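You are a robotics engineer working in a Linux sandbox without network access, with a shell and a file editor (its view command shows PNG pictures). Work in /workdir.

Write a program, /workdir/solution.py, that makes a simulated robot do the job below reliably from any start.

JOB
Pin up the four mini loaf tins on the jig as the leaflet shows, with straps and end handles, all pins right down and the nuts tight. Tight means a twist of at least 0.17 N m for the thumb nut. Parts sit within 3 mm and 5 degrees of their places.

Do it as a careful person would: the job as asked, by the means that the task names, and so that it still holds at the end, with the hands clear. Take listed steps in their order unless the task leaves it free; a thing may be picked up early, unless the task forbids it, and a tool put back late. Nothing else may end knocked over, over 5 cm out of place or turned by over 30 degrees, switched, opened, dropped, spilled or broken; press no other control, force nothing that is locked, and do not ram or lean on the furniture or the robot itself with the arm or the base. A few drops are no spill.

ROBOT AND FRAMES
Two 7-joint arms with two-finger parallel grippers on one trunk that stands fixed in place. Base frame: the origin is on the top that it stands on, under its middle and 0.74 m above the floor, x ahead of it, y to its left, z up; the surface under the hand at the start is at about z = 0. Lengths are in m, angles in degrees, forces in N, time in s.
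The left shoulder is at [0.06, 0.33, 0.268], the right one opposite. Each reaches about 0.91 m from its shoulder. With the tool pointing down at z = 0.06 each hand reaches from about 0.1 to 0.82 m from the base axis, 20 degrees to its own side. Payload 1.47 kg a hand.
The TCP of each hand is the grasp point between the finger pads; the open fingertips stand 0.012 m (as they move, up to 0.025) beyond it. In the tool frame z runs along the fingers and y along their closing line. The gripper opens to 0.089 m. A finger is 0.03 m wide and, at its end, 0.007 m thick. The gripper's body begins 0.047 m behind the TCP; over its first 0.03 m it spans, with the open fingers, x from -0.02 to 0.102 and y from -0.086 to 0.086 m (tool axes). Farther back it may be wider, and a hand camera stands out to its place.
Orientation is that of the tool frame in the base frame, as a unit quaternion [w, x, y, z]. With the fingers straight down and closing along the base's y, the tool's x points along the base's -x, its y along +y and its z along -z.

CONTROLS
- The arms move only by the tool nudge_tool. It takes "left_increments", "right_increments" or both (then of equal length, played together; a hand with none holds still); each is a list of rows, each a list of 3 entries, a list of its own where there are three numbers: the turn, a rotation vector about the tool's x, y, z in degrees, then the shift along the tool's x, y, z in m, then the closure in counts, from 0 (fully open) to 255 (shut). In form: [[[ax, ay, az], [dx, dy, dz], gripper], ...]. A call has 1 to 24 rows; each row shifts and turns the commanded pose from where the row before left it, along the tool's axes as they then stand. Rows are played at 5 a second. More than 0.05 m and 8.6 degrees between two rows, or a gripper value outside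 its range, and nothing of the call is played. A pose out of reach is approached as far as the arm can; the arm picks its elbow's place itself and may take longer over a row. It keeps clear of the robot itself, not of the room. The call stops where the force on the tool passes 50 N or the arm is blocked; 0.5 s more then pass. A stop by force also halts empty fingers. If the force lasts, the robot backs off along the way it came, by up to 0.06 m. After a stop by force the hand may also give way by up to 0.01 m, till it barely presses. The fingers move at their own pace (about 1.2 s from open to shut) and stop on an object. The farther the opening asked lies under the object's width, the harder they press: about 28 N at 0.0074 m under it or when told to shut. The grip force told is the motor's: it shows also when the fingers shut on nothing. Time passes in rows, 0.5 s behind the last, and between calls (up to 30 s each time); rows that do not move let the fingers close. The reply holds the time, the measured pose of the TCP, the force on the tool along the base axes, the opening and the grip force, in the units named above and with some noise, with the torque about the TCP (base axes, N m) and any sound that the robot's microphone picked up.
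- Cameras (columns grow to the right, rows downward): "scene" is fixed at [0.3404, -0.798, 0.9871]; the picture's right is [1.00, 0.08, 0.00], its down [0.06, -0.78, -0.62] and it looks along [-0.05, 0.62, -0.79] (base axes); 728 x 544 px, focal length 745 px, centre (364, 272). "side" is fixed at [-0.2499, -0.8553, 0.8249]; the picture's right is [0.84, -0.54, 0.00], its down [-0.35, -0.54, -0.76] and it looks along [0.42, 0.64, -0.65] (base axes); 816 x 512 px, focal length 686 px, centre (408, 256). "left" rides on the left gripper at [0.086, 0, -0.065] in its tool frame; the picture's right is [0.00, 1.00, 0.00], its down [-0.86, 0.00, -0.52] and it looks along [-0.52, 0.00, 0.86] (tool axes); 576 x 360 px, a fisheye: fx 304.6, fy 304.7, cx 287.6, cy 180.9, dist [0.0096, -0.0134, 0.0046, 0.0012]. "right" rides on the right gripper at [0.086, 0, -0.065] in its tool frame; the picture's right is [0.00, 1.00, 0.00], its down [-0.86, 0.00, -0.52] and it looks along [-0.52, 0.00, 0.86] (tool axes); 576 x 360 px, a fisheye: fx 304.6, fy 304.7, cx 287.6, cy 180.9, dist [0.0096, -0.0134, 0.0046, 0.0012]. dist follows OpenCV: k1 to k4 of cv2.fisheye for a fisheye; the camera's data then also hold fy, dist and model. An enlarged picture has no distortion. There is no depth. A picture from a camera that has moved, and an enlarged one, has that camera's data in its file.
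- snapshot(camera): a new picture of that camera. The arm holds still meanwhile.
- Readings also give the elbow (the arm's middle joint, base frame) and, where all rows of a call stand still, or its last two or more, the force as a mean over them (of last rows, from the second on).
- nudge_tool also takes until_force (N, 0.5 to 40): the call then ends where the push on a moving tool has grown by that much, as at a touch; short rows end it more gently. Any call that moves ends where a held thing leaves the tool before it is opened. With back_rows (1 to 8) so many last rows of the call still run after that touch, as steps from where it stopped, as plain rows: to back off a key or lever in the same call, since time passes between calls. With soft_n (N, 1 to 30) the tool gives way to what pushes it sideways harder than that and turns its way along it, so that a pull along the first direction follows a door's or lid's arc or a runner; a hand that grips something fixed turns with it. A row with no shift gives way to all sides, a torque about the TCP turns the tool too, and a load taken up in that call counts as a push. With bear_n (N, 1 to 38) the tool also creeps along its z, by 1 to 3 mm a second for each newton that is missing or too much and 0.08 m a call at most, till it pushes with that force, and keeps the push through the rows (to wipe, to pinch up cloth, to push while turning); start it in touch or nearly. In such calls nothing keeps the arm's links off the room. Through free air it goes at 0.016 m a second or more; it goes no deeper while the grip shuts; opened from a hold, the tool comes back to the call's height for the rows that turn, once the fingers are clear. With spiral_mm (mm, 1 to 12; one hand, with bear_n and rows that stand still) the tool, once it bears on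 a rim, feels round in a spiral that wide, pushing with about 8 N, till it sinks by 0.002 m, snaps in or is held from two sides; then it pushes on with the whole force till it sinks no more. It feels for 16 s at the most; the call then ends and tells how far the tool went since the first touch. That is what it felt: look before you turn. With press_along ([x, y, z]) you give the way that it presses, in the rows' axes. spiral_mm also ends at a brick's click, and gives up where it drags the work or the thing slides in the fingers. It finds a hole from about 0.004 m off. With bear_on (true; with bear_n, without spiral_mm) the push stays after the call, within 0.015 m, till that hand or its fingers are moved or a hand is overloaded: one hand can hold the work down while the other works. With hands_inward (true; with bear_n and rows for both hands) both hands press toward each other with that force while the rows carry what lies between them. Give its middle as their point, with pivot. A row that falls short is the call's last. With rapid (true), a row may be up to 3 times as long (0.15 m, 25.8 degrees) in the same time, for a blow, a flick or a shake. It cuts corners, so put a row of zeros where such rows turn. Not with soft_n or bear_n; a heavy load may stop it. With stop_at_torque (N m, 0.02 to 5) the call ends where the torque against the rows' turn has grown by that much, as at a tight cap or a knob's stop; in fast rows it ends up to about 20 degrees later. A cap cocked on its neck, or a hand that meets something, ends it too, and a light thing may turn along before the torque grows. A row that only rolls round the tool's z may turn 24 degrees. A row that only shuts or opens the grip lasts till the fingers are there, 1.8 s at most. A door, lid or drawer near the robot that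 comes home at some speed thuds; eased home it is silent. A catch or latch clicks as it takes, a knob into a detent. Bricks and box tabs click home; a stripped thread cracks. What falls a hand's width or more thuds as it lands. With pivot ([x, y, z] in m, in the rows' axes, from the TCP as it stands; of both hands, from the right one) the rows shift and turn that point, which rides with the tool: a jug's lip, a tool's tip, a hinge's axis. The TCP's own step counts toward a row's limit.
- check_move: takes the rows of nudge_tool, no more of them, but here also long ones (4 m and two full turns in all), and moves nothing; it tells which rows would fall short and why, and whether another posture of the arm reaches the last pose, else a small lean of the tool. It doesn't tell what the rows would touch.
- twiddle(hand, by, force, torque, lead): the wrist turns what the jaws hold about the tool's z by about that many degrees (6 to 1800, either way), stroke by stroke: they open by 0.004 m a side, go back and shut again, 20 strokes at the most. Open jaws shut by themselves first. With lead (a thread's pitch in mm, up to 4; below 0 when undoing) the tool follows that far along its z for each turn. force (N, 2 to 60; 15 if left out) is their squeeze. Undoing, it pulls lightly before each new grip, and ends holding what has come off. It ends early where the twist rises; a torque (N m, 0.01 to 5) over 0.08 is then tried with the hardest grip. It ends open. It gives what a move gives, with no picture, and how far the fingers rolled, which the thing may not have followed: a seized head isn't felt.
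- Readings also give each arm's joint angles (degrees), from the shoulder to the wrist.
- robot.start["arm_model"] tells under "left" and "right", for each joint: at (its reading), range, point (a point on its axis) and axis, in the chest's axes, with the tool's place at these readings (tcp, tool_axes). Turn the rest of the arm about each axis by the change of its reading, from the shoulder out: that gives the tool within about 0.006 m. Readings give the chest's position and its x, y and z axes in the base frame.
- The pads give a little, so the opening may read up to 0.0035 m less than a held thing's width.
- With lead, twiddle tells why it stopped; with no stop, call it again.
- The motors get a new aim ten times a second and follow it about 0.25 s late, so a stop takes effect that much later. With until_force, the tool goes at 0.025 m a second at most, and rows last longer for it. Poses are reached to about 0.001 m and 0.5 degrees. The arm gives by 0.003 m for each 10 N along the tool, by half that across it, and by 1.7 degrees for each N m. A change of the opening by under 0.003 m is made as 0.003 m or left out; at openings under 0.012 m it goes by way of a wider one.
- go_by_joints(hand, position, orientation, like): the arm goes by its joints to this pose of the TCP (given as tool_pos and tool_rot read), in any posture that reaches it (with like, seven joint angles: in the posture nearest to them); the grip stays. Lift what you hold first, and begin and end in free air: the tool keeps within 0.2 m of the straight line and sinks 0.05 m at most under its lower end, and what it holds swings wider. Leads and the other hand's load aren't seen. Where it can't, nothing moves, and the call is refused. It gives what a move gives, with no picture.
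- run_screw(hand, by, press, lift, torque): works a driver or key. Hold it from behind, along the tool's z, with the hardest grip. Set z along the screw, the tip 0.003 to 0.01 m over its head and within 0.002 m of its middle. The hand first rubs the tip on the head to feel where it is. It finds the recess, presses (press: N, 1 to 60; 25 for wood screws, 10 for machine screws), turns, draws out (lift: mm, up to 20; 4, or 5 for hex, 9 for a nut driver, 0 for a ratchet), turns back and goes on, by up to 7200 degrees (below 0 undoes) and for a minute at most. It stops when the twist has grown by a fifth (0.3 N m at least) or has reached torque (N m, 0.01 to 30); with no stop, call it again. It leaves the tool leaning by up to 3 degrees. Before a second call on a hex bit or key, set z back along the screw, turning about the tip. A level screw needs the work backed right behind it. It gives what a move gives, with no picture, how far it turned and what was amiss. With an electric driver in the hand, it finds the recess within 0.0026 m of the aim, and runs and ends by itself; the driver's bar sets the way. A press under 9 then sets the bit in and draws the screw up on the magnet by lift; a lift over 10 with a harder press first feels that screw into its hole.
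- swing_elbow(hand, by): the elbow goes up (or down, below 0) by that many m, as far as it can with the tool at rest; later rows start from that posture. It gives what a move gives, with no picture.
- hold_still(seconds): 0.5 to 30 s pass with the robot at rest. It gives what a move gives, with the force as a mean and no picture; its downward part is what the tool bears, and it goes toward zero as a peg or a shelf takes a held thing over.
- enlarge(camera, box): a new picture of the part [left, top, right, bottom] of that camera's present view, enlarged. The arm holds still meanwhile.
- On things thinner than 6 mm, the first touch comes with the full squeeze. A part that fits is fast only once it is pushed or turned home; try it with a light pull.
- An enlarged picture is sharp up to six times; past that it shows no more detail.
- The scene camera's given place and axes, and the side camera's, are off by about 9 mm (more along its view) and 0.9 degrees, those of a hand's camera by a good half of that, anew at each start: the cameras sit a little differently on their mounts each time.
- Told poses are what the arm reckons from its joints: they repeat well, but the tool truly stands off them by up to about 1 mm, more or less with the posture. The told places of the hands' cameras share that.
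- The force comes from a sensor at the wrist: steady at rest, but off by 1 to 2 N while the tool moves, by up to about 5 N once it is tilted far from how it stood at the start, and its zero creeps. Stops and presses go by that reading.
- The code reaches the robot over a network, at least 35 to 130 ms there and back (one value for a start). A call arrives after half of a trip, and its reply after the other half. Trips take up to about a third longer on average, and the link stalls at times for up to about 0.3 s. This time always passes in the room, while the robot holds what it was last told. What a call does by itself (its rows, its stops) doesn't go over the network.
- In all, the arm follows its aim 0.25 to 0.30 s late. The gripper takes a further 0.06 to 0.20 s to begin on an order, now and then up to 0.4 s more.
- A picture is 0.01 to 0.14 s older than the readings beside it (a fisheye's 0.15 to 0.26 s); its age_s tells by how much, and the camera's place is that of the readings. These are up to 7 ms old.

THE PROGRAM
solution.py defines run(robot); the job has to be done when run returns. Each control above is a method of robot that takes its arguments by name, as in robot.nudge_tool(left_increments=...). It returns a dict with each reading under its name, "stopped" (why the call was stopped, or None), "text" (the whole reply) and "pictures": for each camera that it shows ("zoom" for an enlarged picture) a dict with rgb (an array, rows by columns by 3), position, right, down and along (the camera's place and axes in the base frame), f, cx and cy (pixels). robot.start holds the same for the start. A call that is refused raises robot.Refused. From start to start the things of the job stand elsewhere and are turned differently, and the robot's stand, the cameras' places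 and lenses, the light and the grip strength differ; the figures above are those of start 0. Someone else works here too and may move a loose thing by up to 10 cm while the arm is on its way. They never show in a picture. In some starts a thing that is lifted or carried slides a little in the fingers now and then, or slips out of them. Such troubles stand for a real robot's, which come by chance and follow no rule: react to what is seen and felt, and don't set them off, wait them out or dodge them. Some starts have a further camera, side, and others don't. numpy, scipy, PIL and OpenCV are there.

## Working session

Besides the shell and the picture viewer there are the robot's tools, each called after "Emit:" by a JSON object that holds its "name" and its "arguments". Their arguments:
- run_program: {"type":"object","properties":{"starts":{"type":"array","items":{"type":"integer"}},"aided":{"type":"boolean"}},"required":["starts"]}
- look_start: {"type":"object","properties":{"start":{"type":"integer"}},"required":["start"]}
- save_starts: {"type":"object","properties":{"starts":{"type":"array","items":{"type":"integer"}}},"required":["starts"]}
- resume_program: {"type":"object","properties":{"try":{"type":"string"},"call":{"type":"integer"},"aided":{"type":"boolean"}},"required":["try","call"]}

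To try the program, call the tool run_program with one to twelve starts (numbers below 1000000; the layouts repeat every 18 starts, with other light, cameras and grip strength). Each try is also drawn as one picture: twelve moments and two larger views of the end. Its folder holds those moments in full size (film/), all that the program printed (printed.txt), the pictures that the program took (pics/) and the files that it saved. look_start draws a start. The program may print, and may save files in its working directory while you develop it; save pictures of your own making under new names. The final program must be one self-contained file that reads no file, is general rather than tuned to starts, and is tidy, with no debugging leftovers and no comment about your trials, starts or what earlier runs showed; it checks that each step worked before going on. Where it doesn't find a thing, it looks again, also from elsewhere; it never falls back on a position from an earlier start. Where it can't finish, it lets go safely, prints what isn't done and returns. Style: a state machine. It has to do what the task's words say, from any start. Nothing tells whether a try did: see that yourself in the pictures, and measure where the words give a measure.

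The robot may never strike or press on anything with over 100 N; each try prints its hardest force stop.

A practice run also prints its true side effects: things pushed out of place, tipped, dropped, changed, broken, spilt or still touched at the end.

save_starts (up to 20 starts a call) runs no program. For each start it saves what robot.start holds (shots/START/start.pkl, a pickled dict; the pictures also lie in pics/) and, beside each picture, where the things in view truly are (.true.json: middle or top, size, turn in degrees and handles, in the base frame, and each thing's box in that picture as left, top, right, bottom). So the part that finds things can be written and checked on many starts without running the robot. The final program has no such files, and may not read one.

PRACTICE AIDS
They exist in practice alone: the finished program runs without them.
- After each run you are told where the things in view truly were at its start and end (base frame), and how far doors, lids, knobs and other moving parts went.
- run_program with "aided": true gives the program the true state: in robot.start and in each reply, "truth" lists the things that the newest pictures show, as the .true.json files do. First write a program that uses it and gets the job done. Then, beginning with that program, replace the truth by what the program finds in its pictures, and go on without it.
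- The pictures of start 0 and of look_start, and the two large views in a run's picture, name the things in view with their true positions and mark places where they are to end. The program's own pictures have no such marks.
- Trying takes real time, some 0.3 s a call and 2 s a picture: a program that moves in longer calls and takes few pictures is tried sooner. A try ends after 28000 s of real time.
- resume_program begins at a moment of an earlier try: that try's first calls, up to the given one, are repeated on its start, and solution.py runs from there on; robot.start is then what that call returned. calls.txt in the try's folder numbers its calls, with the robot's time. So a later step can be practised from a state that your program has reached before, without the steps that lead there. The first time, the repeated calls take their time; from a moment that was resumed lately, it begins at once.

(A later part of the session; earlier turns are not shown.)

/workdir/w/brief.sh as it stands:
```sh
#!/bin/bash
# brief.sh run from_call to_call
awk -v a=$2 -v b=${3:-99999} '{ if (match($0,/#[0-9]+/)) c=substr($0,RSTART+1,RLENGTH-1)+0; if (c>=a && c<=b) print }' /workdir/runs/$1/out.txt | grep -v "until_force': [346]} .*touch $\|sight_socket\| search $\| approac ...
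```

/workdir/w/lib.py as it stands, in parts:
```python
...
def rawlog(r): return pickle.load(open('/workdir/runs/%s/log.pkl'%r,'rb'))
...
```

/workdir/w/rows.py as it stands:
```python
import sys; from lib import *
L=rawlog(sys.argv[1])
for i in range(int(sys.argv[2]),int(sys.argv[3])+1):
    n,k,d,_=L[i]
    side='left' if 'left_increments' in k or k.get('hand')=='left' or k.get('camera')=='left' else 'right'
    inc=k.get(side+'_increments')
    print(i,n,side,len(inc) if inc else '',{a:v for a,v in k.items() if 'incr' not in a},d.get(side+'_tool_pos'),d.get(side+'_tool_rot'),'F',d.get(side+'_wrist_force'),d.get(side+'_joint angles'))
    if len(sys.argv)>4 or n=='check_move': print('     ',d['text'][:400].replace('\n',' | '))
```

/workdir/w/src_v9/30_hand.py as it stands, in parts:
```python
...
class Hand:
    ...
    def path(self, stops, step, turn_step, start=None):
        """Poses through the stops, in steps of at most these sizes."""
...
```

```bash
cd /workdir/w; python3 - <<'E'
from lib import *
for run in ['034_start239','033_start221']:
    L=rawlog(run)
    for i,(n,k,d,_) in enumerate(L):
        s=d.get('stopped') or ''
        if 'force' in s or '50 N' in d.get('text',''):
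            print(run,i,n,{a:v for a,v in k.items() if 'incr' not in a},s[:200]); print(d['text'][:700])
E
```

```text
034_start239 72 nudge_tool {'until_force': 4} stopped in row 19 (left hand): the force on the tool changed by as much as was asked; the commanded pose now lies on the row's line, as far along as the tool got
t: 117.7
left_tool_pos: [0.3013, -0.0668, 0.0643]
left_tool_rot: [0.002, 1.0, -0.002, -0.004]
left_wrist_force: [-0.3, 0.2, 0.4]
left_moment: [-0.02, -0.07, 0.01]
left_width: 0.05
left_grip_force: 24.7
left_joint angles: [58.1, 14.0, 0.5, 129.3, 0.6, 36.7, 57.8]
left_elbow: [0.1239, 0.2262, 0.5402]
right_tool_pos: [0.3098, -0.5698, 0.4189]
right_tool_rot: [0.0, 0.924, -0.383, 0.001]
right_wrist_force: [-0.2, -0.1, 0.3]
right_moment: [0.01, -0.03, 0.02]
right_width: 0.0888
right_grip_force: 0.0
right_joint angles: [9.1, -30.8, -35.4, 107.0, -17.4, 98.3, 20.0]
right_elbow: [-0.047, -0.3778, 0.542]
left joints allow a turn about the tool's z of: [270.0, -120.0]
chest position: [-0.0001, -0.0001
034_start239 91 nudge_tool {'until_force': 4} stopped in row 19 (left hand): the force on the tool changed by as much as was asked; the commanded pose now lies on the row's line, as far along as the tool got
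t: 147.2
left_tool_pos: [0.3018, 0.0105, 0.0638]
left_tool_rot: [0.003, 1.0, -0.001, -0.001]
left_wrist_force: [-0.3, 0.3, 0.6]
left_moment: [-0.02, -0.04, 0.02]
left_width: 0.05
left_grip_force: 24.8
left_joint angles: [72.0, 4.4, -19.0, 143.1, 3.2, 32.7, 50.3]
left_elbow: [0.0979, 0.2668, 0.5559]
right_tool_pos: [0.3099, -0.5698, 0.4189]
right_tool_rot: [0.0, 0.924, -0.383, 0.001]
right_wrist_force: [0.0, -0.2, 0.0]
right_moment: [0.03, -0.01, 0.02]
right_width: 0.0888
right_grip_force: 0.0
right_joint angles: [9.0, -30.7, -35.4, 107.0, -17.3, 98.3, 20.0]
right_elbow: [-0.047, -0.3778, 0.542]
left joints allow a turn about the tool's z of: [220.0, -120.0]
chest position: [-0.0001, -0.0001,
034_start239 201 nudge_tool {'until_force': 4} stopped in row 11 (right hand): the force on the tool changed by as much as was asked; the commanded pose now lies on the row's line, as far along as the tool got
t: 296.1
left_tool_pos: [0.3805, 0.3003, 0.5996]
left_tool_rot: [0.0, 1.0, 0.0, -0.001]
left_wrist_force: [0.0, 0.2, -0.2]
left_moment: [-0.03, -0.01, 0.0]
left_width: 0.0632
left_grip_force: 0.0
left_joint angles: [24.3, -2.7, -17.5, 51.4, -1.0, 131.3, 6.2]
left_elbow: [0.0999, 0.3289, 0.563]
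right_tool_pos: [0.2688, 0.0509, 0.085]
right_tool_rot: [0.0, 0.707, 0.707, -0.001]
right_wrist_force: [0.1, -0.2, 1.2]
right_moment: [0.02, 0.04, 0.01]
right_width: 0.02
right_grip_force: 25.0
right_joint angles: [60.7, 6.6, 0.6, 135.2, -0.1, 38.3, -28.6]
right_elbow: [0.1018, -0.255, 0.5529]
right joints allow a turn about the tool's z of: [200.0, -150.0]
chest position: [-0.0001, -0.0001, 0.2682]
ch
034_start239 219 nudge_tool {'until_force': 4} stopped in row 11 (right hand): the force on the tool changed by as much as was asked; the commanded pose now lies on the row's line, as far along as the tool got
t: 318.4
left_tool_pos: [0.3805, 0.3003, 0.5996]
left_tool_rot: [0.0, 1.0, 0.0, -0.002]
left_wrist_force: [-0.1, 0.2, -0.1]
left_moment: [-0.03, -0.03, 0.0]
left_width: 0.0632
left_grip_force: 0.1
left_joint angles: [24.3, -2.7, -17.5, 51.4, -1.0, 131.3, 6.2]
left_elbow: [0.1, 0.3291, 0.563]
right_tool_pos: [0.332, 0.0497, 0.0814]
right_tool_rot: [0.001, 0.708, 0.706, -0.002]
right_wrist_force: [-0.3, 0.0, 1.0]
right_moment: [-0.18, 0.02, 0.0]
right_width: 0.02
right_grip_force: 25.2
right_joint angles: [55.1, 12.4, -0.7, 127.9, 0.0, 40.0, -35.5]
right_elbow: [0.126, -0.2369, 0.5431]
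right joints allow a turn about the tool's z of: [220.0, -180.0]
chest position: [-0.0001, -0.0001, 0.2682]
c
034_start239 248 nudge_tool {'until_force': 4} stopped in row 9 (left hand): the force on the tool changed by as much as was asked; the commanded pose now lies on the row's line, as far along as the tool got
t: 356.9
left_tool_pos: [0.2692, -0.0682, 0.104]
left_tool_rot: [-0.002, 0.924, -0.382, -0.003]
left_wrist_force: [-0.1, 0.2, -0.2]
left_moment: [-0.02, -0.03, 0.01]
left_width: 0.0136
left_grip_force: 25.5
left_joint angles: [69.0, 7.0, -6.8, 130.7, 1.3, 42.7, 16.4]
left_elbow: [0.0969, 0.2498, 0.552]
right_tool_pos: [0.3101, -0.57, 0.4212]
right_tool_rot: [0.001, 0.924, -0.383, 0.001]
right_wrist_force: [0.1, 0.0, 0.0]
right_moment: [0.01, 0.03, 0.0]
right_width: 0.0328
right_grip_force: 0.0
right_joint angles: [4.3, -29.0, -32.6, 106.7, -15.5, 97.8, 17.9]
right_elbow: [-0.0411, -0.366, 0.5461]
left joints allow a turn about the tool's z of: [190.0, -160.0]
chest position: [-0.0001, -0.000
034_start239 254 nudge_tool {'until_force': 6} stopped in row 9 (left hand): the force on the tool changed by as much as was asked; the commanded pose now lies on the row's line, as far along as the tool got
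t: 367.6
left_tool_pos: [0.2693, -0.068, 0.1075]
left_tool_rot: [-0.002, 0.924, -0.382, 0.002]
left_wrist_force: [0.3, 0.3, 0.3]
left_moment: [-0.04, 0.01, 0.0]
left_width: 0.0
left_grip_force: 0.0
left_joint angles: [68.2, 6.3, -5.9, 131.1, 0.5, 42.6, 17.1]
left_elbow: [0.096, 0.254, 0.5541]
right_tool_pos: [0.3101, -0.57, 0.4212]
right_tool_rot: [0.001, 0.924, -0.383, 0.001]
right_wrist_force: [-0.1, 0.1, 0.1]
right_moment: [0.0, 0.01, 0.01]
right_width: 0.0328
right_grip_force: 0.1
right_joint angles: [4.3, -29.0, -32.6, 106.7, -15.5, 97.8, 17.9]
right_elbow: [-0.0411, -0.366, 0.5461]
left joints allow a turn about the tool's z of: [190.0, -160.0]
chest position: [-0.0001, -0.0001, 0.2682
034_start239 270 nudge_tool {'until_force': 4} stopped in row 11 (left hand): the force on the tool changed by as much as was asked; the commanded pose now lies on the row's line, as far along as the tool got
t: 387.5
left_tool_pos: [0.3333, -0.068, 0.0931]
left_tool_rot: [0.001, 0.924, -0.383, -0.001]
left_wrist_force: [-0.1, 0.2, 0.7]
left_moment: [-0.02, -0.02, 0.0]
left_width: 0.0136
left_grip_force: 25.2
left_joint angles: [59.5, 13.5, -4.1, 124.2, 1.7, 42.4, 9.3]
left_elbow: [0.124, 0.2289, 0.5409]
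right_tool_pos: [0.3101, -0.57, 0.4212]
right_tool_rot: [0.002, 0.924, -0.383, 0.002]
right_wrist_force: [0.1, 0.0, 0.1]
right_moment: [0.01, 0.04, 0.0]
right_width: 0.0328
right_grip_force: 0.0
right_joint angles: [4.3, -29.0, -32.6, 106.7, -15.5, 97.8, 17.9]
right_elbow: [-0.0411, -0.366, 0.5461]
left joints allow a turn about the tool's z of: [190.0, -170.0]
chest position: [-0.0001, -0.0001, 
034_start239 275 nudge_tool {'until_force': 6} stopped in row 9 (left hand): the force on the tool changed by as much as was asked; the commanded pose now lies on the row's line, as far along as the tool got
t: 394.9
left_tool_pos: [0.3328, -0.0677, 0.1077]
left_tool_rot: [0.001, 0.924, -0.382, 0.0]
left_wrist_force: [0.0, 0.3, 0.7]
left_moment: [-0.02, -0.01, 0.0]
left_width: 0.0036
left_grip_force: 0.0
left_joint angles: [59.0, 11.6, -3.6, 123.9, 1.1, 44.4, 9.8]
left_elbow: [0.12, 0.237, 0.5442]
right_tool_pos: [0.3101, -0.57, 0.4212]
right_tool_rot: [0.001, 0.924, -0.383, 0.001]
right_wrist_force: [0.0, 0.1, -0.1]
right_moment: [0.0, 0.04, 0.0]
right_width: 0.0328
right_grip_force: 0.1
right_joint angles: [4.3, -29.0, -32.6, 106.7, -15.5, 97.8, 17.8]
right_elbow: [-0.0411, -0.366, 0.5461]
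left joints allow a turn about the tool's z of: [190.0, -170.0]
chest position: [-0.0001, -0.0001, 0.2682
034_start239 291 nudge_tool {'until_force': 4} stopped in row 11 (left hand): the force on the tool changed by as much as was asked; the commanded pose now lies on the row's line, as far along as the tool got
t: 415.7
left_tool_pos: [0.2689, 0.0104, 0.0925]
left_tool_rot: [0.005, 0.924, -0.382, -0.001]
left_wrist_force: [-0.4, 1.2, 0.8]
left_moment: [0.01, 0.0, 0.01]
left_width: 0.0136
left_grip_force: 24.7
left_joint angles: [59.8, -3.4, -3.2, 145.9, 0.7, 37.3, 11.2]
left_elbow: [0.08, 0.3009, 0.5642]
right_tool_pos: [0.3101, -0.57, 0.4212]
right_tool_rot: [0.001, 0.924, -0.383, 0.001]
right_wrist_force: [0.1, 0.0, -0.1]
right_moment: [0.01, 0.04, 0.01]
right_width: 0.0328
right_grip_force: 0.1
right_joint angles: [4.3, -29.0, -32.6, 106.7, -15.5, 97.8, 17.8]
right_elbow: [-0.0411, -0.366, 0.5461]
left joints allow a turn about the tool's z of: [180.0, -160.0]
chest position: [-0.0001, -0.0001, 
034_start239 296 nudge_tool {'until_force': 6} stopped in row 9 (left hand): the force on the tool changed by as much as was asked; the commanded pose now lies on the row's line, as far along as the tool got
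t: 423.1
left_tool_pos: [0.2695, 0.0097, 0.1075]
left_tool_rot: [-0.001, 0.925, -0.381, -0.001]
left_wrist_force: [0.1, 0.7, 2.0]
left_moment: [-0.04, -0.06, 0.02]
left_width: 0.0
left_grip_force: 0.0
left_joint angles: [59.0, -5.1, -2.2, 144.6, -0.3, 40.7, 12.3]
left_elbow: [0.0749, 0.309, 0.5652]
right_tool_pos: [0.3101, -0.57, 0.4212]
right_tool_rot: [0.001, 0.924, -0.383, 0.001]
right_wrist_force: [0.0, -0.2, 0.0]
right_moment: [0.04, 0.03, 0.0]
right_width: 0.0328
right_grip_force: 0.1
right_joint angles: [4.3, -29.0, -32.6, 106.7, -15.5, 97.8, 17.8]
right_elbow: [-0.0411, -0.366, 0.5461]
left joints allow a turn about the tool's z of: [190.0, -160.0]
chest position: [-0.0001, -0.0001, 
034_start239 312 nudge_tool {'until_force': 4} stopped in row 11 (left hand): the force on the tool changed by as much as was asked; the commanded pose now lies on the row's line, as far along as the tool got
t: 445.1
left_tool_pos: [0.3327, 0.0106, 0.0927]
left_tool_rot: [-0.002, 1.0, 0.004, 0.008]
left_wrist_force: [-0.6, 0.0, 0.8]
left_moment: [-0.01, 0.07, 0.01]
left_width: 0.0136
left_grip_force: 24.9
left_joint angles: [52.3, 3.0, -2.4, 138.4, -1.2, 38.3, 51.3]
left_elbow: [0.1029, 0.278, 0.5579]
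right_tool_pos: [0.3101, -0.57, 0.4212]
right_tool_rot: [0.001, 0.924, -0.383, 0.001]
right_wrist_force: [0.3, 0.0, -0.2]
right_moment: [0.01, 0.07, 0.0]
right_width: 0.0328
right_grip_force: 0.0
right_joint angles: [4.3, -29.0, -32.6, 106.7, -15.5, 97.8, 17.8]
right_elbow: [-0.0411, -0.366, 0.5461]
left joints allow a turn about the tool's z of: [220.0, -120.0]
chest position: [-0.0001, -0.0001, 0
034_start239 317 nudge_tool {'until_force': 6} stopped in row 9 (left hand): the force on the tool changed by as much as was asked; the commanded pose now lies on the row's line, as far along as the tool got
t: 452.5
left_tool_pos: [0.3333, 0.0101, 0.108]
left_tool_rot: [0.0, 1.0, 0.004, 0.0]
left_wrist_force: [0.2, 0.5, 0.9]
left_moment: [-0.01, 0.04, 0.01]
left_width: 0.0048
left_grip_force: 0.1
left_joint angles: [51.5, 1.4, -2.0, 137.1, 0.1, 41.5, 50.0]
left_elbow: [0.0989, 0.2839, 0.5601]
right_tool_pos: [0.3101, -0.57, 0.4212]
right_tool_rot: [0.002, 0.924, -0.383, 0.002]
right_wrist_force: [0.0, 0.0, -0.1]
right_moment: [0.01, 0.04, -0.01]
right_width: 0.0328
right_grip_force: 0.0
right_joint angles: [4.3, -29.0, -32.6, 106.7, -15.5, 97.8, 17.8]
right_elbow: [-0.0411, -0.366, 0.5461]
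left joints allow a turn about the tool's z of: [220.0, -120.0]
chest position: [-0.0001, -0.0001, 0.2682]
034_start239 333 nudge_tool {'until_force': 4} stopped in row 11 (left hand): the force on the tool changed by as much as was asked; the commanded pose now lies on the row's line, as far along as the tool got
t: 474.3
left_tool_pos: [0.269, 0.0881, 0.0926]
left_tool_rot: [0.001, 0.925, -0.38, 0.0]
left_wrist_force: [0.0, 1.2, 0.7]
left_moment: [0.01, 0.03, 0.0]
left_width: 0.0136
left_grip_force: 24.7
left_joint angles: [52.2, -15.2, -3.3, 157.8, -1.2, 37.3, 5.3]
left_elbow: [0.0461, 0.353, 0.5651]
right_tool_pos: [0.3101, -0.57, 0.4212]
right_tool_rot: [0.001, 0.924, -0.383, 0.001]
right_wrist_force: [-0.1, 0.1, -0.1]
right_moment: [0.0, 0.02, -0.01]
right_width: 0.0328
right_grip_force: 0.0
right_joint angles: [4.2, -28.9, -32.6, 106.7, -15.5, 97.8, 17.8]
right_elbow: [-0.0411, -0.366, 0.5461]
left joints allow a turn about the tool's z of: [220.0, -180.0]
chest position: [-0.0001, -0.0001, 0.2
034_start239 338 nudge_tool {'until_force': 6} stopped in row 9 (left hand): the force on the tool changed by as much as was asked; the commanded pose now lies on the row's line, as far along as the tool got
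t: 481.7
left_tool_pos: [0.2695, 0.0879, 0.1073]
left_tool_rot: [0.001, 0.925, -0.38, 0.0]
left_wrist_force: [0.2, 0.3, 0.3]
left_moment: [-0.02, 0.01, 0.0]
left_width: 0.0
left_grip_force: 0.1
left_joint angles: [51.6, -17.5, -2.6, 156.8, -1.1, 40.7, 5.2]
left_elbow: [0.038, 0.362, 0.563]
right_tool_pos: [0.3101, -0.57, 0.4212]
right_tool_rot: [0.001, 0.924, -0.383, 0.001]
right_wrist_force: [-0.1, 0.0, 0.0]
right_moment: [0.01, 0.02, -0.01]
right_width: 0.0328
right_grip_force: 0.0
right_joint angles: [4.2, -28.9, -32.6, 106.7, -15.5, 97.8, 17.8]
right_elbow: [-0.0411, -0.366, 0.5461]
left joints allow a turn about the tool's z of: [230.0, -220.0]
chest position: [-0.0001, -0.0001, 0.2682]
034_start239 355 nudge_tool {'until_force': 4} stopped in row 11 (left hand): the force on the tool changed by as much as was asked; the commanded pose now lies on the row's line, as far along as the tool got
t: 505.0
left_tool_pos: [0.3331, 0.0888, 0.0923]
left_tool_rot: [0.008, 0.924, -0.383, -0.001]
left_wrist_force: [0.0, 0.6, 0.5]
left_moment: [0.03, 0.04, 0.01]
left_width: 0.0136
left_grip_force: 24.7
left_joint angles: [45.5, -6.5, -4.5, 149.3, 0.7, 37.0, -4.6]
left_elbow: [0.0761, 0.3191, 0.565]
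right_tool_pos: [0.3101, -0.57, 0.4212]
right_tool_rot: [0.001, 0.924, -0.383, 0.001]
right_wrist_force: [-0.1, -0.2, 0.0]
right_moment: [0.04, 0.02, 0.0]
right_width: 0.0328
right_grip_force: 0.0
right_joint angles: [4.2, -28.9, -32.6, 106.7, -15.5, 97.8, 17.8]
right_elbow: [-0.0411, -0.366, 0.5461]
left joints allow a turn about the tool's z of: [170.0, -180.0]
chest position: [-0.0001, -0.0001,
034_start239 360 nudge_tool {'until_force': 6} stopped in row 9 (left hand): the force on the tool changed by as much as was asked; the commanded pose now lies on the row's line, as far along as the tool got
t: 512.3
left_tool_pos: [0.3332, 0.0883, 0.1076]
left_tool_rot: [0.001, 0.924, -0.383, 0.002]
left_wrist_force: [-0.2, 0.3, 2.5]
left_moment: [-0.03, 0.09, 0.01]
left_width: 0.0012
left_grip_force: 0.0
left_joint angles: [44.8, -8.7, -3.4, 148.5, -0.7, 40.0, -2.9]
left_elbow: [0.0681, 0.3269, 0.5659]
right_tool_pos: [0.3101, -0.57, 0.4212]
right_tool_rot: [0.001, 0.924, -0.383, 0.001]
right_wrist_force: [0.1, 0.1, -0.1]
right_moment: [0.01, 0.05, 0.0]
right_width: 0.0328
right_grip_force: 0.0
right_joint angles: [4.2, -28.9, -32.6, 106.7, -15.5, 97.8, 17.8]
right_elbow: [-0.0411, -0.366, 0.5461]
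left joints allow a turn about the tool's z of: [180.0, -180.0]
chest position: [-0.0001, -0.0001
034_start239 377 nudge_tool {'until_force': 4} stopped in row 6 (left hand): the force on the tool changed by as much as was asked; the commanded pose now lies on the row's line, as far along as the tool got
t: 534.6
left_tool_pos: [0.2699, 0.1655, 0.1099]
left_tool_rot: [0.006, 0.925, -0.38, -0.002]
left_wrist_force: [0.2, 0.3, 0.8]
left_moment: [-0.03, 0.02, 0.01]
left_width: 0.0136
left_grip_force: 24.7
left_joint angles: [38.9, -30.8, -1.4, 166.3, 0.0, 44.5, -7.0]
< truncated lines 332-7000 >
...6.4]
left_elbow: [0.0979, 0.331, 0.5632]
right_tool_pos: [0.3382, 0.2256, 0.1316]
right_tool_rot: [0.001, 0.991, 0.0, -0.13]
right_wrist_force: [0.2, 0.3, -1.2]
right_moment: [-0.05, 0.04, 0.0]
right_width: 0.025
right_grip_force: 28.2
right_joint angles: [63.0, 41.9, -6.3, 72.4, 17.4, 74.8, 52.1]
right_elbow: [0.1718, -0.1242, 0.4509]
right joints allow a turn about the tool's z of: [130.0, -250.0]
chest position: [-0.0, -0.0001, 0.2681]

033_start221 546 nudge_tool {} 
t: 1252.5
left_tool_pos: [0.3798, 0.3012, 0.5993]
left_tool_rot: [0.0, 1.0, 0.0, -0.001]
left_wrist_force: [-0.5, 0.4, 0.2]
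left_moment: [-0.06, -0.07, -0.02]
left_width: 0.0045
left_grip_force: 0.0
left_joint angles: [28.4, -3.1, -21.1, 51.9, -1.4, 131.1, 6.4]
left_elbow: [0.0979, 0.331, 0.5632]
right_tool_pos: [0.3383, 0.2259, 0.1273]
right_tool_rot: [0.002, 0.991, 0.0, -0.131]
right_wrist_force: [-0.1, 0.4, -1.6]
right_moment: [-0.05, 0.01, 0.0]
right_width: 0.025
right_grip_force: 28.4
right_joint angles: [63.0, 42.1, -6.2, 72.7, 17.4, 74.4, 52.0]
right_elbow: [0.172, -0.1232, 0.4499]
right joints allow a turn about the tool's z of: [130.0, -250.0]
chest position: [-0.0, -0.0001, 0.2681]
033_start221 547 nudge_tool {'until_force': 4} stopped in row 6 (right hand): the force on the tool changed by as much as was asked; the commanded pose now lies on the row's line, as far along as the tool got
t: 1254.5
left_tool_pos: [0.3798, 0.3011, 0.5993]
left_tool_rot: [0.0, 1.0, 0.0, -0.001]
left_wrist_force: [-0.5, 0.3, 0.3]
left_moment: [-0.05, -0.07, -0.01]
left_width: 0.0045
left_grip_force: 0.1
left_joint angles: [28.4, -3.1, -21.1, 51.9, -1.4, 131.1, 6.4]
left_elbow: [0.0979, 0.331, 0.5632]
right_tool_pos: [0.3378, 0.2263, 0.1144]
right_tool_rot: [0.001, 0.991, 0.0, -0.13]
right_wrist_force: [-0.6, 0.8, -0.3]
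right_moment: [-0.05, -0.08, -0.01]
right_width: 0.025
right_grip_force: 27.8
right_joint angles: [63.0, 42.8, -6.0, 73.7, 17.5, 72.6, 51.6]
right_elbow: [0.1731, -0.1209, 0.4471]
right joints allow a turn about the tool's z of: [130.0, -250.0]
chest position: [-0.0, -0.0001, 0.26
033_start221 548 nudge_tool {} 
t: 1255.7
left_tool_pos: [0.3798, 0.3012, 0.5993]
left_tool_rot: [0.0, 1.0, 0.0, -0.001]
left_wrist_force: [-0.4, 0.2, 0.1]
left_mean force: [-0.41, 0.28, 0.28]
left_moment: [-0.04, -0.06, -0.01]
left_width: 0.0045
left_grip_force: 0.0
left_joint angles: [28.4, -3.1, -21.1, 51.9, -1.4, 131.1, 6.4]
left_elbow: [0.0979, 0.331, 0.5632]
right_tool_pos: [0.3382, 0.2251, 0.1142]
right_tool_rot: [0.001, 0.991, 0.0, -0.13]
right_wrist_force: [-0.2, 0.7, -0.9]
right_mean force: [-0.24, 0.79, -0.67]
right_moment: [-0.11, -0.01, 0.0]
right_width: 0.0381
right_grip_force: 0.0
right_joint angles: [62.9, 42.7, -6.0, 73.9, 17.5, 72.5, 51.6]
right_elbow: [0.1731, -0.1221, 0.4479]
right joints allow a turn a
033_start221 549 nudge_tool {} 
t: 1256.5
left_tool_pos: [0.3798, 0.3011, 0.5993]
left_tool_rot: [0.0, 1.0, 0.0, -0.001]
left_wrist_force: [-0.4, 0.3, 0.3]
left_mean force: [-0.4, 0.29, 0.24]
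left_moment: [-0.05, -0.07, -0.01]
left_width: 0.0045
left_grip_force: 0.0
left_joint angles: [28.4, -3.1, -21.1, 51.9, -1.4, 131.1, 6.4]
left_elbow: [0.0979, 0.331, 0.5632]
right_tool_pos: [0.3382, 0.2251, 0.1141]
right_tool_rot: [0.001, 0.991, 0.0, -0.13]
right_wrist_force: [-0.2, 0.9, -0.7]
right_mean force: [-0.22, 0.69, -0.86]
right_moment: [-0.13, -0.01, 0.02]
right_width: 0.0381
right_grip_force: 0.2
right_joint angles: [62.9, 42.7, -6.0, 74.0, 17.5, 72.5, 51.6]
right_elbow: [0.1731, -0.1221, 0.4479]
right joints allow a turn a
033_start221 550 nudge_tool {} 
t: 1257.7
left_tool_pos: [0.3798, 0.3011, 0.5993]
left_tool_rot: [0.0, 1.0, 0.0, -0.001]
left_wrist_force: [-0.4, 0.4, 0.3]
left_moment: [-0.06, -0.05, -0.01]
left_width: 0.0045
left_grip_force: 0.1
left_joint angles: [28.4, -3.1, -21.1, 51.9, -1.4, 131.1, 6.4]
left_elbow: [0.0979, 0.331, 0.5632]
right_tool_pos: [0.332, 0.2255, 0.1147]
right_tool_rot: [0.0, 1.0, -0.001, 0.0]
right_wrist_force: [-0.3, 0.5, -0.9]
right_moment: [-0.07, -0.05, 0.01]
right_width: 0.0381
right_grip_force: 0.2
right_joint angles: [72.4, 35.5, -11.0, 87.0, 7.5, 58.2, 59.5]
right_elbow: [0.1341, -0.131, 0.477]
right joints allow a turn about the tool's z of: [130.0, -260.0]
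chest position: [-0.0, -0.0001, 0.2681]
che
033_start221 551 twiddle {'hand': 'right', 'by': 1800, 'lead': 1.0, 'torque': 0.25, 'force': 15} 
t: 1321.8
left_tool_pos: [0.3798, 0.3011, 0.5993]
left_tool_rot: [0.0, 1.0, 0.0, -0.001]
left_wrist_force: [-0.4, 0.3, 0.3]
left_mean force: [-0.36, 0.25, 0.15]
left_moment: [-0.06, -0.05, -0.01]
left_width: 0.0045
left_grip_force: 0.0
left_joint angles: [28.4, -3.1, -21.0, 51.9, -1.4, 131.1, 6.4]
left_elbow: [0.0979, 0.331, 0.5632]
right_tool_pos: [0.3317, 0.2262, 0.1122]
right_tool_rot: [0.0, -0.57, 0.822, 0.007]
right_wrist_force: [-0.2, 1.1, -0.8]
right_mean force: [-0.28, 0.91, -1.2]
right_moment: [-0.15, -0.04, 0.01]
right_width: 0.0381
right_grip_force: 0.0
right_joint angles: [74.7, 35.9, -14.1, 87.4, 10.7, 57.7, 168.0]
right_elbow: [0.129, -0.128, 0.476]
chest position: [-0.0, -0.00
033_start221 552 nudge_tool {} 
t: 1322.6
left_tool_pos: [0.3798, 0.3012, 0.5993]
left_tool_rot: [0.0, 1.0, 0.0, -0.001]
left_wrist_force: [-0.4, 0.3, 0.1]
left_moment: [-0.05, -0.06, -0.01]
left_width: 0.0045
left_grip_force: 0.0
left_joint angles: [28.4, -3.1, -21.0, 51.9, -1.4, 131.1, 6.4]
left_elbow: [0.0979, 0.331, 0.5632]
right_tool_pos: [0.3322, 0.2256, 0.1123]
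right_tool_rot: [0.002, -0.57, 0.822, 0.0]
right_wrist_force: [0.1, 0.5, -1.0]
right_moment: [-0.06, 0.0, 0.01]
right_width: 0.0381
right_grip_force: 0.0
right_joint angles: [75.1, 36.0, -14.5, 87.3, 9.9, 57.9, 168.5]
right_elbow: [0.127, -0.127, 0.475]
right joints allow a turn about the tool's z of: [10.0, -360.0]
chest position: [-0.0, -0.0001, 0.2681]
che
033_start221 553 twiddle {'hand': 'right', 'by': 1800, 'lead': 1.0, 'torque': 0.25, 'force': 15} 
t: 1384.9
left_tool_pos: [0.3798, 0.3011, 0.5993]
left_tool_rot: [0.0, 1.0, 0.0, -0.001]
left_wrist_force: [-0.5, 0.0, 0.0]
left_mean force: [-0.39, 0.08, 0.06]
left_moment: [-0.01, -0.07, -0.01]
left_width: 0.0045
left_grip_force: 0.0
left_joint angles: [28.4, -3.1, -21.0, 51.9, -1.4, 131.1, 6.4]
left_elbow: [0.0979, 0.331, 0.5632]
right_tool_pos: [0.3321, 0.2257, 0.1102]
right_tool_rot: [0.001, -0.641, 0.768, 0.008]
right_wrist_force: [-0.1, 0.7, -0.7]
right_mean force: [-0.07, 0.62, -0.72]
right_moment: [-0.1, -0.03, 0.0]
right_width: 0.0381
right_grip_force: 0.1
right_joint angles: [70.8, 35.4, -9.2, 87.8, 7.4, 56.8, 159.6]
right_elbow: [0.138, -0.1319, 0.4771]
chest position: [-0.0, -0.
033_start221 554 nudge_tool {} 
t: 1385.7
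left_tool_pos: [0.3799, 0.3011, 0.5993]
left_tool_rot: [0.0, 1.0, 0.0, -0.001]
left_wrist_force: [-0.4, 0.0, 0.0]
left_moment: [-0.01, -0.06, -0.01]
left_width: 0.0045
left_grip_force: 0.0
left_joint angles: [28.4, -3.1, -21.0, 51.9, -1.4, 131.1, 6.4]
left_elbow: [0.0979, 0.331, 0.5632]
right_tool_pos: [0.3323, 0.2253, 0.1102]
right_tool_rot: [-0.002, -0.64, 0.768, -0.001]
right_wrist_force: [-0.1, 0.5, -1.0]
right_moment: [-0.06, -0.03, 0.01]
right_width: 0.0381
right_grip_force: 0.0
right_joint angles: [71.3, 36.1, -9.6, 86.6, 6.6, 58.2, 160.4]
right_elbow: [0.137, -0.13, 0.4739]
right joints allow a turn about the tool's z of: [20.0, -360.0]
chest position: [-0.0, -0.0001, 0.268
033_start221 555 twiddle {'hand': 'right', 'by': 1800, 'lead': 1.0, 'torque': 0.25, 'force': 15} the twist at the wrist rose to the torque asked for
t: 1421.5
left_tool_pos: [0.3798, 0.3011, 0.5993]
left_tool_rot: [0.0, 1.0, 0.0, -0.001]
left_wrist_force: [-0.1, 0.1, 0.1]
left_mean force: [-0.29, 0.03, 0.11]
left_moment: [-0.01, -0.01, 0.0]
left_width: 0.0045
left_grip_force: 0.1
left_joint angles: [28.3, -3.1, -21.0, 51.9, -1.4, 131.1, 6.4]
left_elbow: [0.0979, 0.331, 0.5632]
right_tool_pos: [0.3317, 0.2259, 0.1104]
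right_tool_rot: [0.003, 0.99, 0.142, -0.001]
right_wrist_force: [-0.5, 0.4, -0.9]
right_mean force: [-0.37, 0.5, -0.89]
right_moment: [-0.06, -0.08, 0.01]
right_width: 0.0381
right_grip_force: 0.0
right_joint angles: [54.8, 36.3, 11.9, 86.5, -8.4, 58.4, 52.6]
right_elbow: [0.1751, -0.1477, 0.474]
chest position: [-0.0, -0.00
033_start221 556 nudge_tool {} 
t: 1423.0
left_tool_pos: [0.3798, 0.3011, 0.5993]
left_tool_rot: [0.0, 1.0, 0.0, -0.001]
left_wrist_force: [-0.3, 0.1, 0.0]
left_mean force: [-0.32, 0.03, 0.11]
left_moment: [-0.01, -0.04, 0.0]
left_width: 0.0045
left_grip_force: 0.1
left_joint angles: [28.3, -3.1, -21.0, 51.9, -1.4, 131.1, 6.4]
left_elbow: [0.0979, 0.331, 0.5632]
right_tool_pos: [0.3314, 0.2259, 0.1504]
right_tool_rot: [0.003, 0.99, 0.142, -0.001]
right_wrist_force: [-0.3, 0.8, -0.9]
right_mean force: [-0.58, 0.56, -0.67]
right_moment: [-0.11, -0.05, 0.0]
right_width: 0.0381
right_grip_force: 0.1
right_joint angles: [54.7, 33.7, 12.4, 83.9, -7.7, 63.6, 52.2]
right_elbow: [0.17, -0.1561, 0.4829]
right joints allow a turn abo
033_start221 557 nudge_tool {} 
t: 1424.4
left_tool_pos: [0.3798, 0.3012, 0.5993]
left_tool_rot: [0.0, 1.0, 0.0, -0.001]
left_wrist_force: [-0.2, 0.0, 0.0]
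left_mean force: [-0.29, 0.01, 0.12]
left_moment: [0.0, -0.03, 0.0]
left_width: 0.0045
left_grip_force: 0.0
left_joint angles: [28.3, -3.1, -21.0, 51.9, -1.4, 131.1, 6.4]
left_elbow: [0.0979, 0.331, 0.5632]
right_tool_pos: [0.3321, 0.2255, 0.1414]
right_tool_rot: [0.003, 0.99, 0.142, -0.001]
right_wrist_force: [-0.1, 0.6, -0.4]
right_mean force: [-0.3, 0.51, -0.66]
right_moment: [-0.08, -0.02, 0.01]
right_width: 0.0038
right_grip_force: 0.0
right_joint angles: [54.6, 34.2, 12.3, 84.6, -7.9, 62.4, 52.2]
right_elbow: [0.1709, -0.1552, 0.482]
right joints allow a turn abou
033_start221 558 nudge_tool {} 
t: 1425.5
left_tool_pos: [0.3798, 0.3011, 0.5993]
left_tool_rot: [0.0, 1.0, 0.0, -0.001]
left_wrist_force: [-0.3, -0.1, 0.2]
left_moment: [0.0, -0.04, -0.01]
left_width: 0.0045
left_grip_force: 0.0
left_joint angles: [28.3, -3.1, -21.0, 51.9, -1.4, 131.1, 6.4]
left_elbow: [0.0979, 0.331, 0.5632]
right_tool_pos: [0.3322, 0.2255, 0.1273]
right_tool_rot: [-0.001, 0.99, 0.142, -0.002]
right_wrist_force: [-0.1, 0.6, -0.5]
right_moment: [-0.09, -0.01, 0.01]
right_width: 0.0038
right_grip_force: 0.1
right_joint angles: [54.4, 34.8, 12.3, 86.1, -7.8, 60.0, 52.2]
right_elbow: [0.1731, -0.1528, 0.479]
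right joints allow a turn about the tool's z of: [140.0, -250.0]
chest position: [-0.0, -0.0001, 0.26
033_start221 559 nudge_tool {'until_force': 6} stopped in row 9 (right hand): the force on the tool changed by as much as was asked; the commanded pose now lies on the row's line, as far along as the tool got
t: 1427.9
left_tool_pos: [0.3798, 0.3011, 0.5993]
left_tool_rot: [0.0, 1.0, 0.0, -0.001]
left_wrist_force: [-0.1, 0.0, 0.1]
left_moment: [0.0, -0.02, -0.01]
left_width: 0.0045
left_grip_force: 0.1
left_joint angles: [28.3, -3.1, -21.0, 51.9, -1.4, 131.1, 6.4]
left_elbow: [0.0979, 0.331, 0.5632]
right_tool_pos: [0.3321, 0.2257, 0.1171]
right_tool_rot: [-0.001, 0.99, 0.142, -0.002]
right_wrist_force: [-0.6, 0.1, 0.3]
right_moment: [-0.1, -0.08, 0.0]
right_width: 0.0045
right_grip_force: 0.1
right_joint angles: [54.4, 35.6, 12.2, 86.7, -8.0, 58.7, 52.3]
right_elbow: [0.1739, -0.1513, 0.477]
right joints allow a turn about the tool's z of: [140.0, -250.0]
chest position: [-0.0, -0.0001, 0.2681]

033_start221 560 nudge_tool {} 
t: 1428.9
left_tool_pos: [0.3799, 0.3012, 0.5993]
left_tool_rot: [0.0, 1.0, 0.0, -0.001]
left_wrist_force: [-0.3, 0.0, 0.1]
left_moment: [-0.01, -0.05, -0.01]
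left_width: 0.0045
left_grip_force: 0.1
left_joint angles: [28.3, -3.1, -21.0, 51.9, -1.4, 131.1, 6.4]
left_elbow: [0.0979, 0.331, 0.5632]
right_tool_pos: [0.3323, 0.2257, 0.1361]
right_tool_rot: [-0.002, 0.99, 0.142, 0.002]
right_wrist_force: [-0.5, 0.4, -0.9]
right_moment: [-0.06, -0.1, 0.01]
right_width: 0.0038
right_grip_force: 0.1
right_joint angles: [54.5, 34.0, 12.3, 86.0, -7.9, 60.6, 52.3]
right_elbow: [0.1709, -0.1549, 0.4821]
right joints allow a turn about the tool's z of: [140.0, -250.0]
chest position: [-0.0, -0.0001, 0.26
033_start221 562 nudge_tool {} 
t: 1430.2
left_tool_pos: [0.3798, 0.3012, 0.5993]
left_tool_rot: [0.0, 1.0, 0.0, -0.001]
left_wrist_force: [-0.2, -0.1, 0.1]
left_moment: [0.01, -0.03, -0.01]
left_width: 0.0045
left_grip_force: 0.1
left_joint angles: [28.3, -3.1, -21.0, 51.9, -1.4, 131.1, 6.4]
left_elbow: [0.0979, 0.331, 0.5632]
right_tool_pos: [0.3322, 0.2254, 0.1761]
right_tool_rot: [0.0, 0.99, 0.142, 0.002]
right_wrist_force: [0.1, 0.7, -0.7]
right_moment: [-0.11, -0.01, 0.01]
right_width: 0.0038
right_grip_force: 0.0
right_joint angles: [54.5, 32.0, 12.6, 82.4, -7.4, 66.2, 51.9]
right_elbow: [0.1661, -0.1618, 0.489]
right joints allow a turn about the tool's z of: [130.0, -250.0]
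chest position: [-0.0, -0.0001, 0.2681]

033_start221 563 nudge_tool {} 
t: 1435.7
left_tool_pos: [0.3798, 0.3012, 0.5993]
left_tool_rot: [0.0, 1.0, 0.0, -0.001]
left_wrist_force: [-0.3, 0.2, -0.1]
left_moment: [-0.03, -0.04, -0.01]
left_width: 0.0045
left_grip_force: 0.1
left_joint angles: [28.3, -3.1, -21.0, 51.9, -1.4, 131.1, 6.4]
left_elbow: [0.0979, 0.331, 0.5632]
right_tool_pos: [0.3217, -0.3982, 0.3544]
right_tool_rot: [-0.003, 0.97, -0.244, 0.0]
right_wrist_force: [-0.1, 0.8, -0.3]
right_moment: [-0.12, -0.02, 0.01]
right_width: 0.0038
right_grip_force: 0.0
right_joint angles: [13.2, -42.9, -17.6, 130.1, -11.5, 91.4, 28.0]
right_elbow: [-0.0952, -0.3829, 0.5171]
right joints allow a turn about the tool's z of: [250.0, -280.0]
chest position: [-0.0, -0.000
033_start221 564 nudge_tool {} 
t: 1438.1
left_tool_pos: [0.3798, 0.3011, 0.5993]
left_tool_rot: [0.0, 1.0, 0.0, -0.001]
left_wrist_force: [-0.3, 0.1, 0.1]
left_moment: [-0.02, -0.05, -0.01]
left_width: 0.0045
left_grip_force: 0.2
left_joint angles: [28.3, -3.1, -21.0, 51.9, -1.4, 131.1, 6.4]
left_elbow: [0.0979, 0.331, 0.5632]
right_tool_pos: [0.3101, -0.5703, 0.4207]
right_tool_rot: [0.0, 0.924, -0.384, -0.002]
right_wrist_force: [-0.2, 0.0, -1.0]
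right_moment: [-0.04, -0.04, -0.01]
right_width: 0.0038
right_grip_force: 0.1
right_joint angles: [7.4, -29.6, -34.7, 106.3, -16.4, 98.6, 19.0]
right_elbow: [-0.0419, -0.373, 0.5439]
right joints allow a turn about the tool's z of: [170.0, -250.0]
chest position: [-0.0, -0.0001
033_start221 565 nudge_tool {} 
t: 1440.2
left_tool_pos: [0.3798, 0.3012, 0.5993]
left_tool_rot: [0.0, 1.0, 0.0, -0.001]
left_wrist_force: [-0.4, 0.2, 0.0]
left_mean force: [-0.33, 0.08, 0.05]
left_moment: [-0.03, -0.05, 0.0]
left_width: 0.0045
left_grip_force: 0.0
left_joint angles: [28.3, -3.1, -21.0, 51.9, -1.4, 131.1, 6.4]
left_elbow: [0.0979, 0.331, 0.5632]
right_tool_pos: [0.3101, -0.57, 0.4207]
right_tool_rot: [0.001, 0.923, -0.384, 0.0]
right_wrist_force: [-0.3, 0.7, -0.5]
right_mean force: [-0.33, 0.56, -0.52]
right_moment: [-0.1, -0.05, 0.01]
right_width: 0.0883
right_grip_force: 0.1
right_joint angles: [7.3, -29.7, -34.5, 106.4, -16.6, 98.5, 19.2]
right_elbow: [-0.043, -0.3729, 0.544]
right joints allow a turn a
```

```bash
cd /workdir/w; python3 - <<'E' | cut -c1-260 | head -20
from lib import *
import glob,os
for run in sorted(os.path.basename(p) for p in glob.glob('/workdir/runs/03[34]_*')):
    try: L=rawlog(run)
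    except Exception as e: continue
    for i,(n,k,d,_) in enumerate(L):
        s=d.get('stopped') or ''
        if s and not any(w in s for w in ('as much as was asked','rose to the torque','left the tool')):
            print(run,i,n,{a:v for a,v in k.items() if 'incr' not in a and a!='press_along'},s[:140])
E
```

```text
033_start216 406 nudge_tool {} stopped in row 2 (right hand): the arm was blocked (hand on the other arm); the commanded pose is now the measured one
033_start216 420 nudge_tool {} stopped in row 1 (left hand): the arm was blocked (hand on the other arm); the commanded pose is now the measured one
033_start216 425 nudge_tool {} stopped in row 4 (left hand): the arm was blocked (hand on the other arm); the commanded pose is now the measured one
033_start216 426 nudge_tool {} stopped in row 1 (left hand): the arm was blocked (hand on the other arm); the commanded pose is now the measured one
033_start216 428 nudge_tool {} stopped in row 4 (left hand): the arm was blocked (hand on the other arm); the commanded pose is now the measured one
033_start216 429 nudge_tool {} stopped in row 1 (left hand): the arm was blocked (hand on the other arm); the commanded pose is now the measured one
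033_start216 431 nudge_tool {} stopped in row 4 (left hand): the arm was blocked (hand on the other arm); the commanded pose is now the measured one
033_start216 432 nudge_tool {} stopped in row 1 (left hand): the arm was blocked (hand on the other arm); the commanded pose is now the measured one
033_start216 434 nudge_tool {} stopped in row 3 (left hand): the arm was blocked (hand on the other arm); the commanded pose is now the measured one
033_start216 435 nudge_tool {} stopped in row 1 (left hand): the arm was blocked (forearm on something outside); the commanded pose is now the measured one
033_start218 400 nudge_tool {'bear_n': 12, 'spiral_mm': 3.5} stopped in row 2 (left hand): it sank and bears again, or is held from two sides; the commanded pose is now the measured one
033_start221 230 nudge_tool {'bear_n': 12, 'spiral_mm': 3.5} stopped in row 2 (left hand): it sank and bears again, or is held from two sides; the commanded pose is now the measured one
033_start221 339 nudge_tool {'bear_n': 12, 'spiral_mm': 3.5} stopped in row 2 (left hand): it sank and bears again, or is held from two sides; the commanded pose is now the measured one
033_start221 366 nudge_tool {'until_force': 6} stopped in row 9 (left hand): the force on the tool passed its limit at 50 N (the readings are from after the stop); the commanded pose is n
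033_start221 449 nudge_tool {'bear_n': 8, 'spiral_mm': 3.5} stopped in row 2 (left hand): it sank and bears again, or is held from two sides; the commanded pose is now the measured one
033_start223 542 nudge_tool {'bear_n': 8, 'spiral_mm': 3.5} stopped in row 2 (left hand): it sank and bears again, or is held from two sides; the commanded pose is now the measured one
033_start227 302 nudge_tool {'bear_n': 12, 'spiral_mm': 3.5} stopped in row 2 (left hand): it sank and bears again, or is held from two sides; the commanded pose is now the measured one
033_start227 451 nudge_tool {'bear_n': 8, 'spiral_mm': 3.5} stopped in row 2 (left hand): it sank and bears again, or is held from two sides; the commanded pose is now the measured one
033_start227 551 nudge_tool {'bear_n': 8, 'spiral_mm': 3.5} stopped in row 2 (right hand): it sank and bears again, or is held from two sides; the commanded pose is now the measured one
033_start233 239 nudge_tool {'bear_n': 12, 'spiral_mm': 3.5} stopped in row 2 (left hand): it sank and bears again, or is held from two sides; the commanded pose is now the measured one
```

```bash
cd /workdir/w; python3 - <<'E' | cut -c1-230 | head -30
from lib import *
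import glob,os
for run in sorted(os.path.basename(p) for p in glob.glob('/workdir/runs/034_*')):
    try: L=rawlog(run)
    except Exception as e: continue
    for i,(n,k,d,_) in enumerate(L):
        s=d.get('stopped') or ''
        if s and not any(w in s for w in ('as much as was asked','rose to the torque','left the tool','it sank')):
            print(run,i,n,{a:v for a,v in k.items() if 'incr' not in a and a!='press_along'},s[:140])
E

```

```text
034_start239 379 nudge_tool {'bear_n': 12, 'spiral_mm': 3.5} stopped in row 2 (left hand): the force on the tool passed its limit at 50 N (the readings are from after the stop); the commanded pose is n
```

```bash
cd /workdir/w; python3 rows.py 034_start239 375 385 | cut -c1-260; python3 rows.py 033_start221 363 368 | cut -c1-260; python3 - <<'E'
from lib import *
L=rawlog('034_start239'); print(L[379][2]['text'][-600:]); print(L[379][2]['stopped'])
L=rawlog('033_start221'); print(L[366][2]['stopped'])
E
W=170 ./brief.sh 034_start239 365 392
```

```text
375 nudge_tool left 1 {} [0.2703, 0.1661, 0.1222] [0.006, 0.925, -0.38, -0.002] F [0.3, 0.5, 0.0] [38.8, -32.8, -1.5, 165.2, -0.2, 47.6, -7.0]
376 nudge_tool left 2 {} [0.2695, 0.1654, 0.1173] [0.006, 0.925, -0.38, -0.002] F [0.4, 0.3, 0.2] [38.9, -32.1, -1.4, 165.6, -0.1, 46.4, -6.9]
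377 nudge_tool left 11 {'until_force': 4} [0.2699, 0.1655, 0.1099] [0.006, 0.925, -0.38, -0.002] F [0.2, 0.3, 0.8] [38.9, -30.8, -1.4, 166.3, 0.0, 44.5, -7.0]
378 nudge_tool left 10 {'bear_n': 8, 'press_along': [-0.0021122681214239742, -0.01166557563378362, 0.9999297238648903]} [0.2711, 0.165, 0.1097] [0.006, 0.925, -0.38, 0.0] F [0.5, 1.4, 6.6] [38.8, -30.5, -1.3, 166.2, -0.1, 44.1, -6.9]
379 nudge_tool left 2 {'bear_n': 12, 'press_along': [-0.004559721856966344, -0.011099322941299656, 0.9999280043917321], 'spiral_mm': 3.5} [0.2701, 0.1659, 0.0884] [0.009, 0.925, -0.381, 0.003] F [-4.6, -0.3, 8.4] [38.8, -27.2, -1.6, 168.4, 0.3, 38.2, -7.6]
380 nudge_tool left 1 {} [0.2701, 0.1659, 0.0885] [0.009, 0.925, -0.381, 0.003] F [0.4, 0.4, 0.5] [38.8, -27.2, -1.6, 168.3, 0.3, 38.2, -7.6]
381 nudge_tool left 4 {} [0.2701, 0.166, 0.1281] [0.009, 0.925, -0.38, 0.004] F [0.4, 0.3, 0.1] [38.5, -34.3, -1.3, 165.2, 0.3, 48.4, -7.5]
382 nudge_tool left 4 {} [0.2702, 0.1658, 0.1319] [0.003, 0.925, -0.38, -0.002] F [0.4, 0.1, 0.3] [38.4, -34.1, -0.8, 164.1, -0.1, 50.1, -6.9]
383 nudge_tool left 2 {} [0.2692, 0.1663, 0.1185] [0.0, 0.925, -0.38, 0.0] F [0.3, 0.3, 0.3] [38.4, -32.5, -0.3, 165.7, -0.3, 46.8, -6.4]
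384 nudge_tool left 9 {'until_force': 6} [0.2692, 0.1663, 0.1078] [-0.001, 0.925, -0.381, 0.0] F [0.2, 0.8, 2.0] [38.3, -30.7, -0.2, 166.7, -0.3, 44.0, -6.4]
385 nudge_tool left 2 {} [0.2691, 0.1664, 0.1271] [0.0, 0.925, -0.381, 0.0] F [0.3, 0.4, 0.3] [38.2, -33.8, -0.2, 164.9, -0.2, 48.9, -6.6]
363 nudge_tool left 4 {} [0.3329, 0.1657, 0.1333] [-0.003, 0.924, -0.383, 0.003] F [-0.4, 0.4, 0.4] [31.5, -21.9, -0.1, 155.5, -0.7, 46.2, -13.2]
364 nudge_tool left 4 {} [0.3324, 0.1669, 0.1324] [-0.001, 0.924, -0.383, 0.0] F [0.0, 0.2, 0.6] [31.5, -21.7, -0.5, 155.4, -0.4, 46.3, -13.7]
365 nudge_tool left 2 {} [0.3323, 0.1679, 0.118] [-0.001, 0.924, -0.383, -0.001] F [-0.4, 0.5, 0.4] [31.4, -19.8, -0.5, 156.6, -0.4, 43.3, -13.8]
366 nudge_tool left 9 {'until_force': 6} [0.3338, 0.1663, 0.1075] [-0.001, 0.924, -0.383, 0.001] F [0.2, 0.0, 0.6] [31.4, -17.8, -0.5, 157.0, -0.3, 40.7, -13.9]
367 nudge_tool left 2 {} [0.3321, 0.1676, 0.1274] [0.0, 0.924, -0.383, 0.002] F [-0.4, 0.4, 0.1] [31.3, -21.4, -0.4, 156.1, -0.3, 45.0, -13.9]
368 check_move left 5 {} None None F None None
      every row is in reach
0.04, 0.0]
right_width: 0.0328
right_grip_force: 0.0
right_joint angles: [4.2, -28.9, -32.6, 106.7, -15.5, 97.8, 17.8]
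right_elbow: [-0.0411, -0.366, 0.5461]
left joints allow a turn about the tool's z of: [210.0, -230.0]
the left tool went since the first touch: [-0.0009, 0.001, -0.0212]
chest position: [-0.0001, -0.0001, 0.2682]
chest axes: [[1.0, 0.0, 0.0], [0.0, 1.0, 0.0001], [0.0, -0.0001, 1.0]]
stops so far: 1, the hardest at 50 N
stopped in row 2 (left hand): the force on the tool passed its limit at 50 N (the readings are from after the stop); the commanded pose is now the measured one
stopped in row 2 (left hand): the force on the tool passed its limit at 50 N (the readings are from after the stop); the commanded pose is now the measured one
stopped in row 9 (left hand): the force on the tool passed its limit at 50 N (the readings are from after the stop); the commanded pose is now the measured one
      #365 look 0.88 d [-0.7  0.9 -0. ]  
 518.5 #367 grasp left part (-0.063 -0.301 z25 l0 y90) facing 270 lean -0 cost 1.70 -> seat -45 -0 
 522.7 #370 carry w 0.0136 f 24.9
      (1 no way)
      route [(0.117, -0.3, 0.053), (0.117, -0.24, 0.025), (0.117, 0.117, 0.025), (0.117, 0.117, 0.071), (-0.032, 0.117, 0.071), (-0.032, 0.117, 0.07)]
      #374 in_grip 0.83 d [ 1.  -0.1 -0.8] [-0.6 -0.2  0. ] 
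      #379 nudge_tool {'bear_n': 12, 'spiral_mm': 3.5} [0.2701, 0.1659, 0.0884] F [-4.6, -0.3, 8.4] w 0.0132 row 2 (left): the force on the tool passed its limit at 50 N 
 542.0 #380 check [0.2701, 0.1659, 0.0885]
      #385 touch_top 0.6
 549.1 #385 next_step ======== 13 pin [0.032 0.117]
      #385 to_seat 28 errands [('l', 2.1), ('l', 2.2), ('l', 2.3)]
      #389 look 0.88 d [-0.7  0.7 -0. ]  
 554.7 #391 grasp left part (-0.106 -0.301 z25 l0 y90) facing 270 lean -0 cost 2.15 -> seat -45 0 
```

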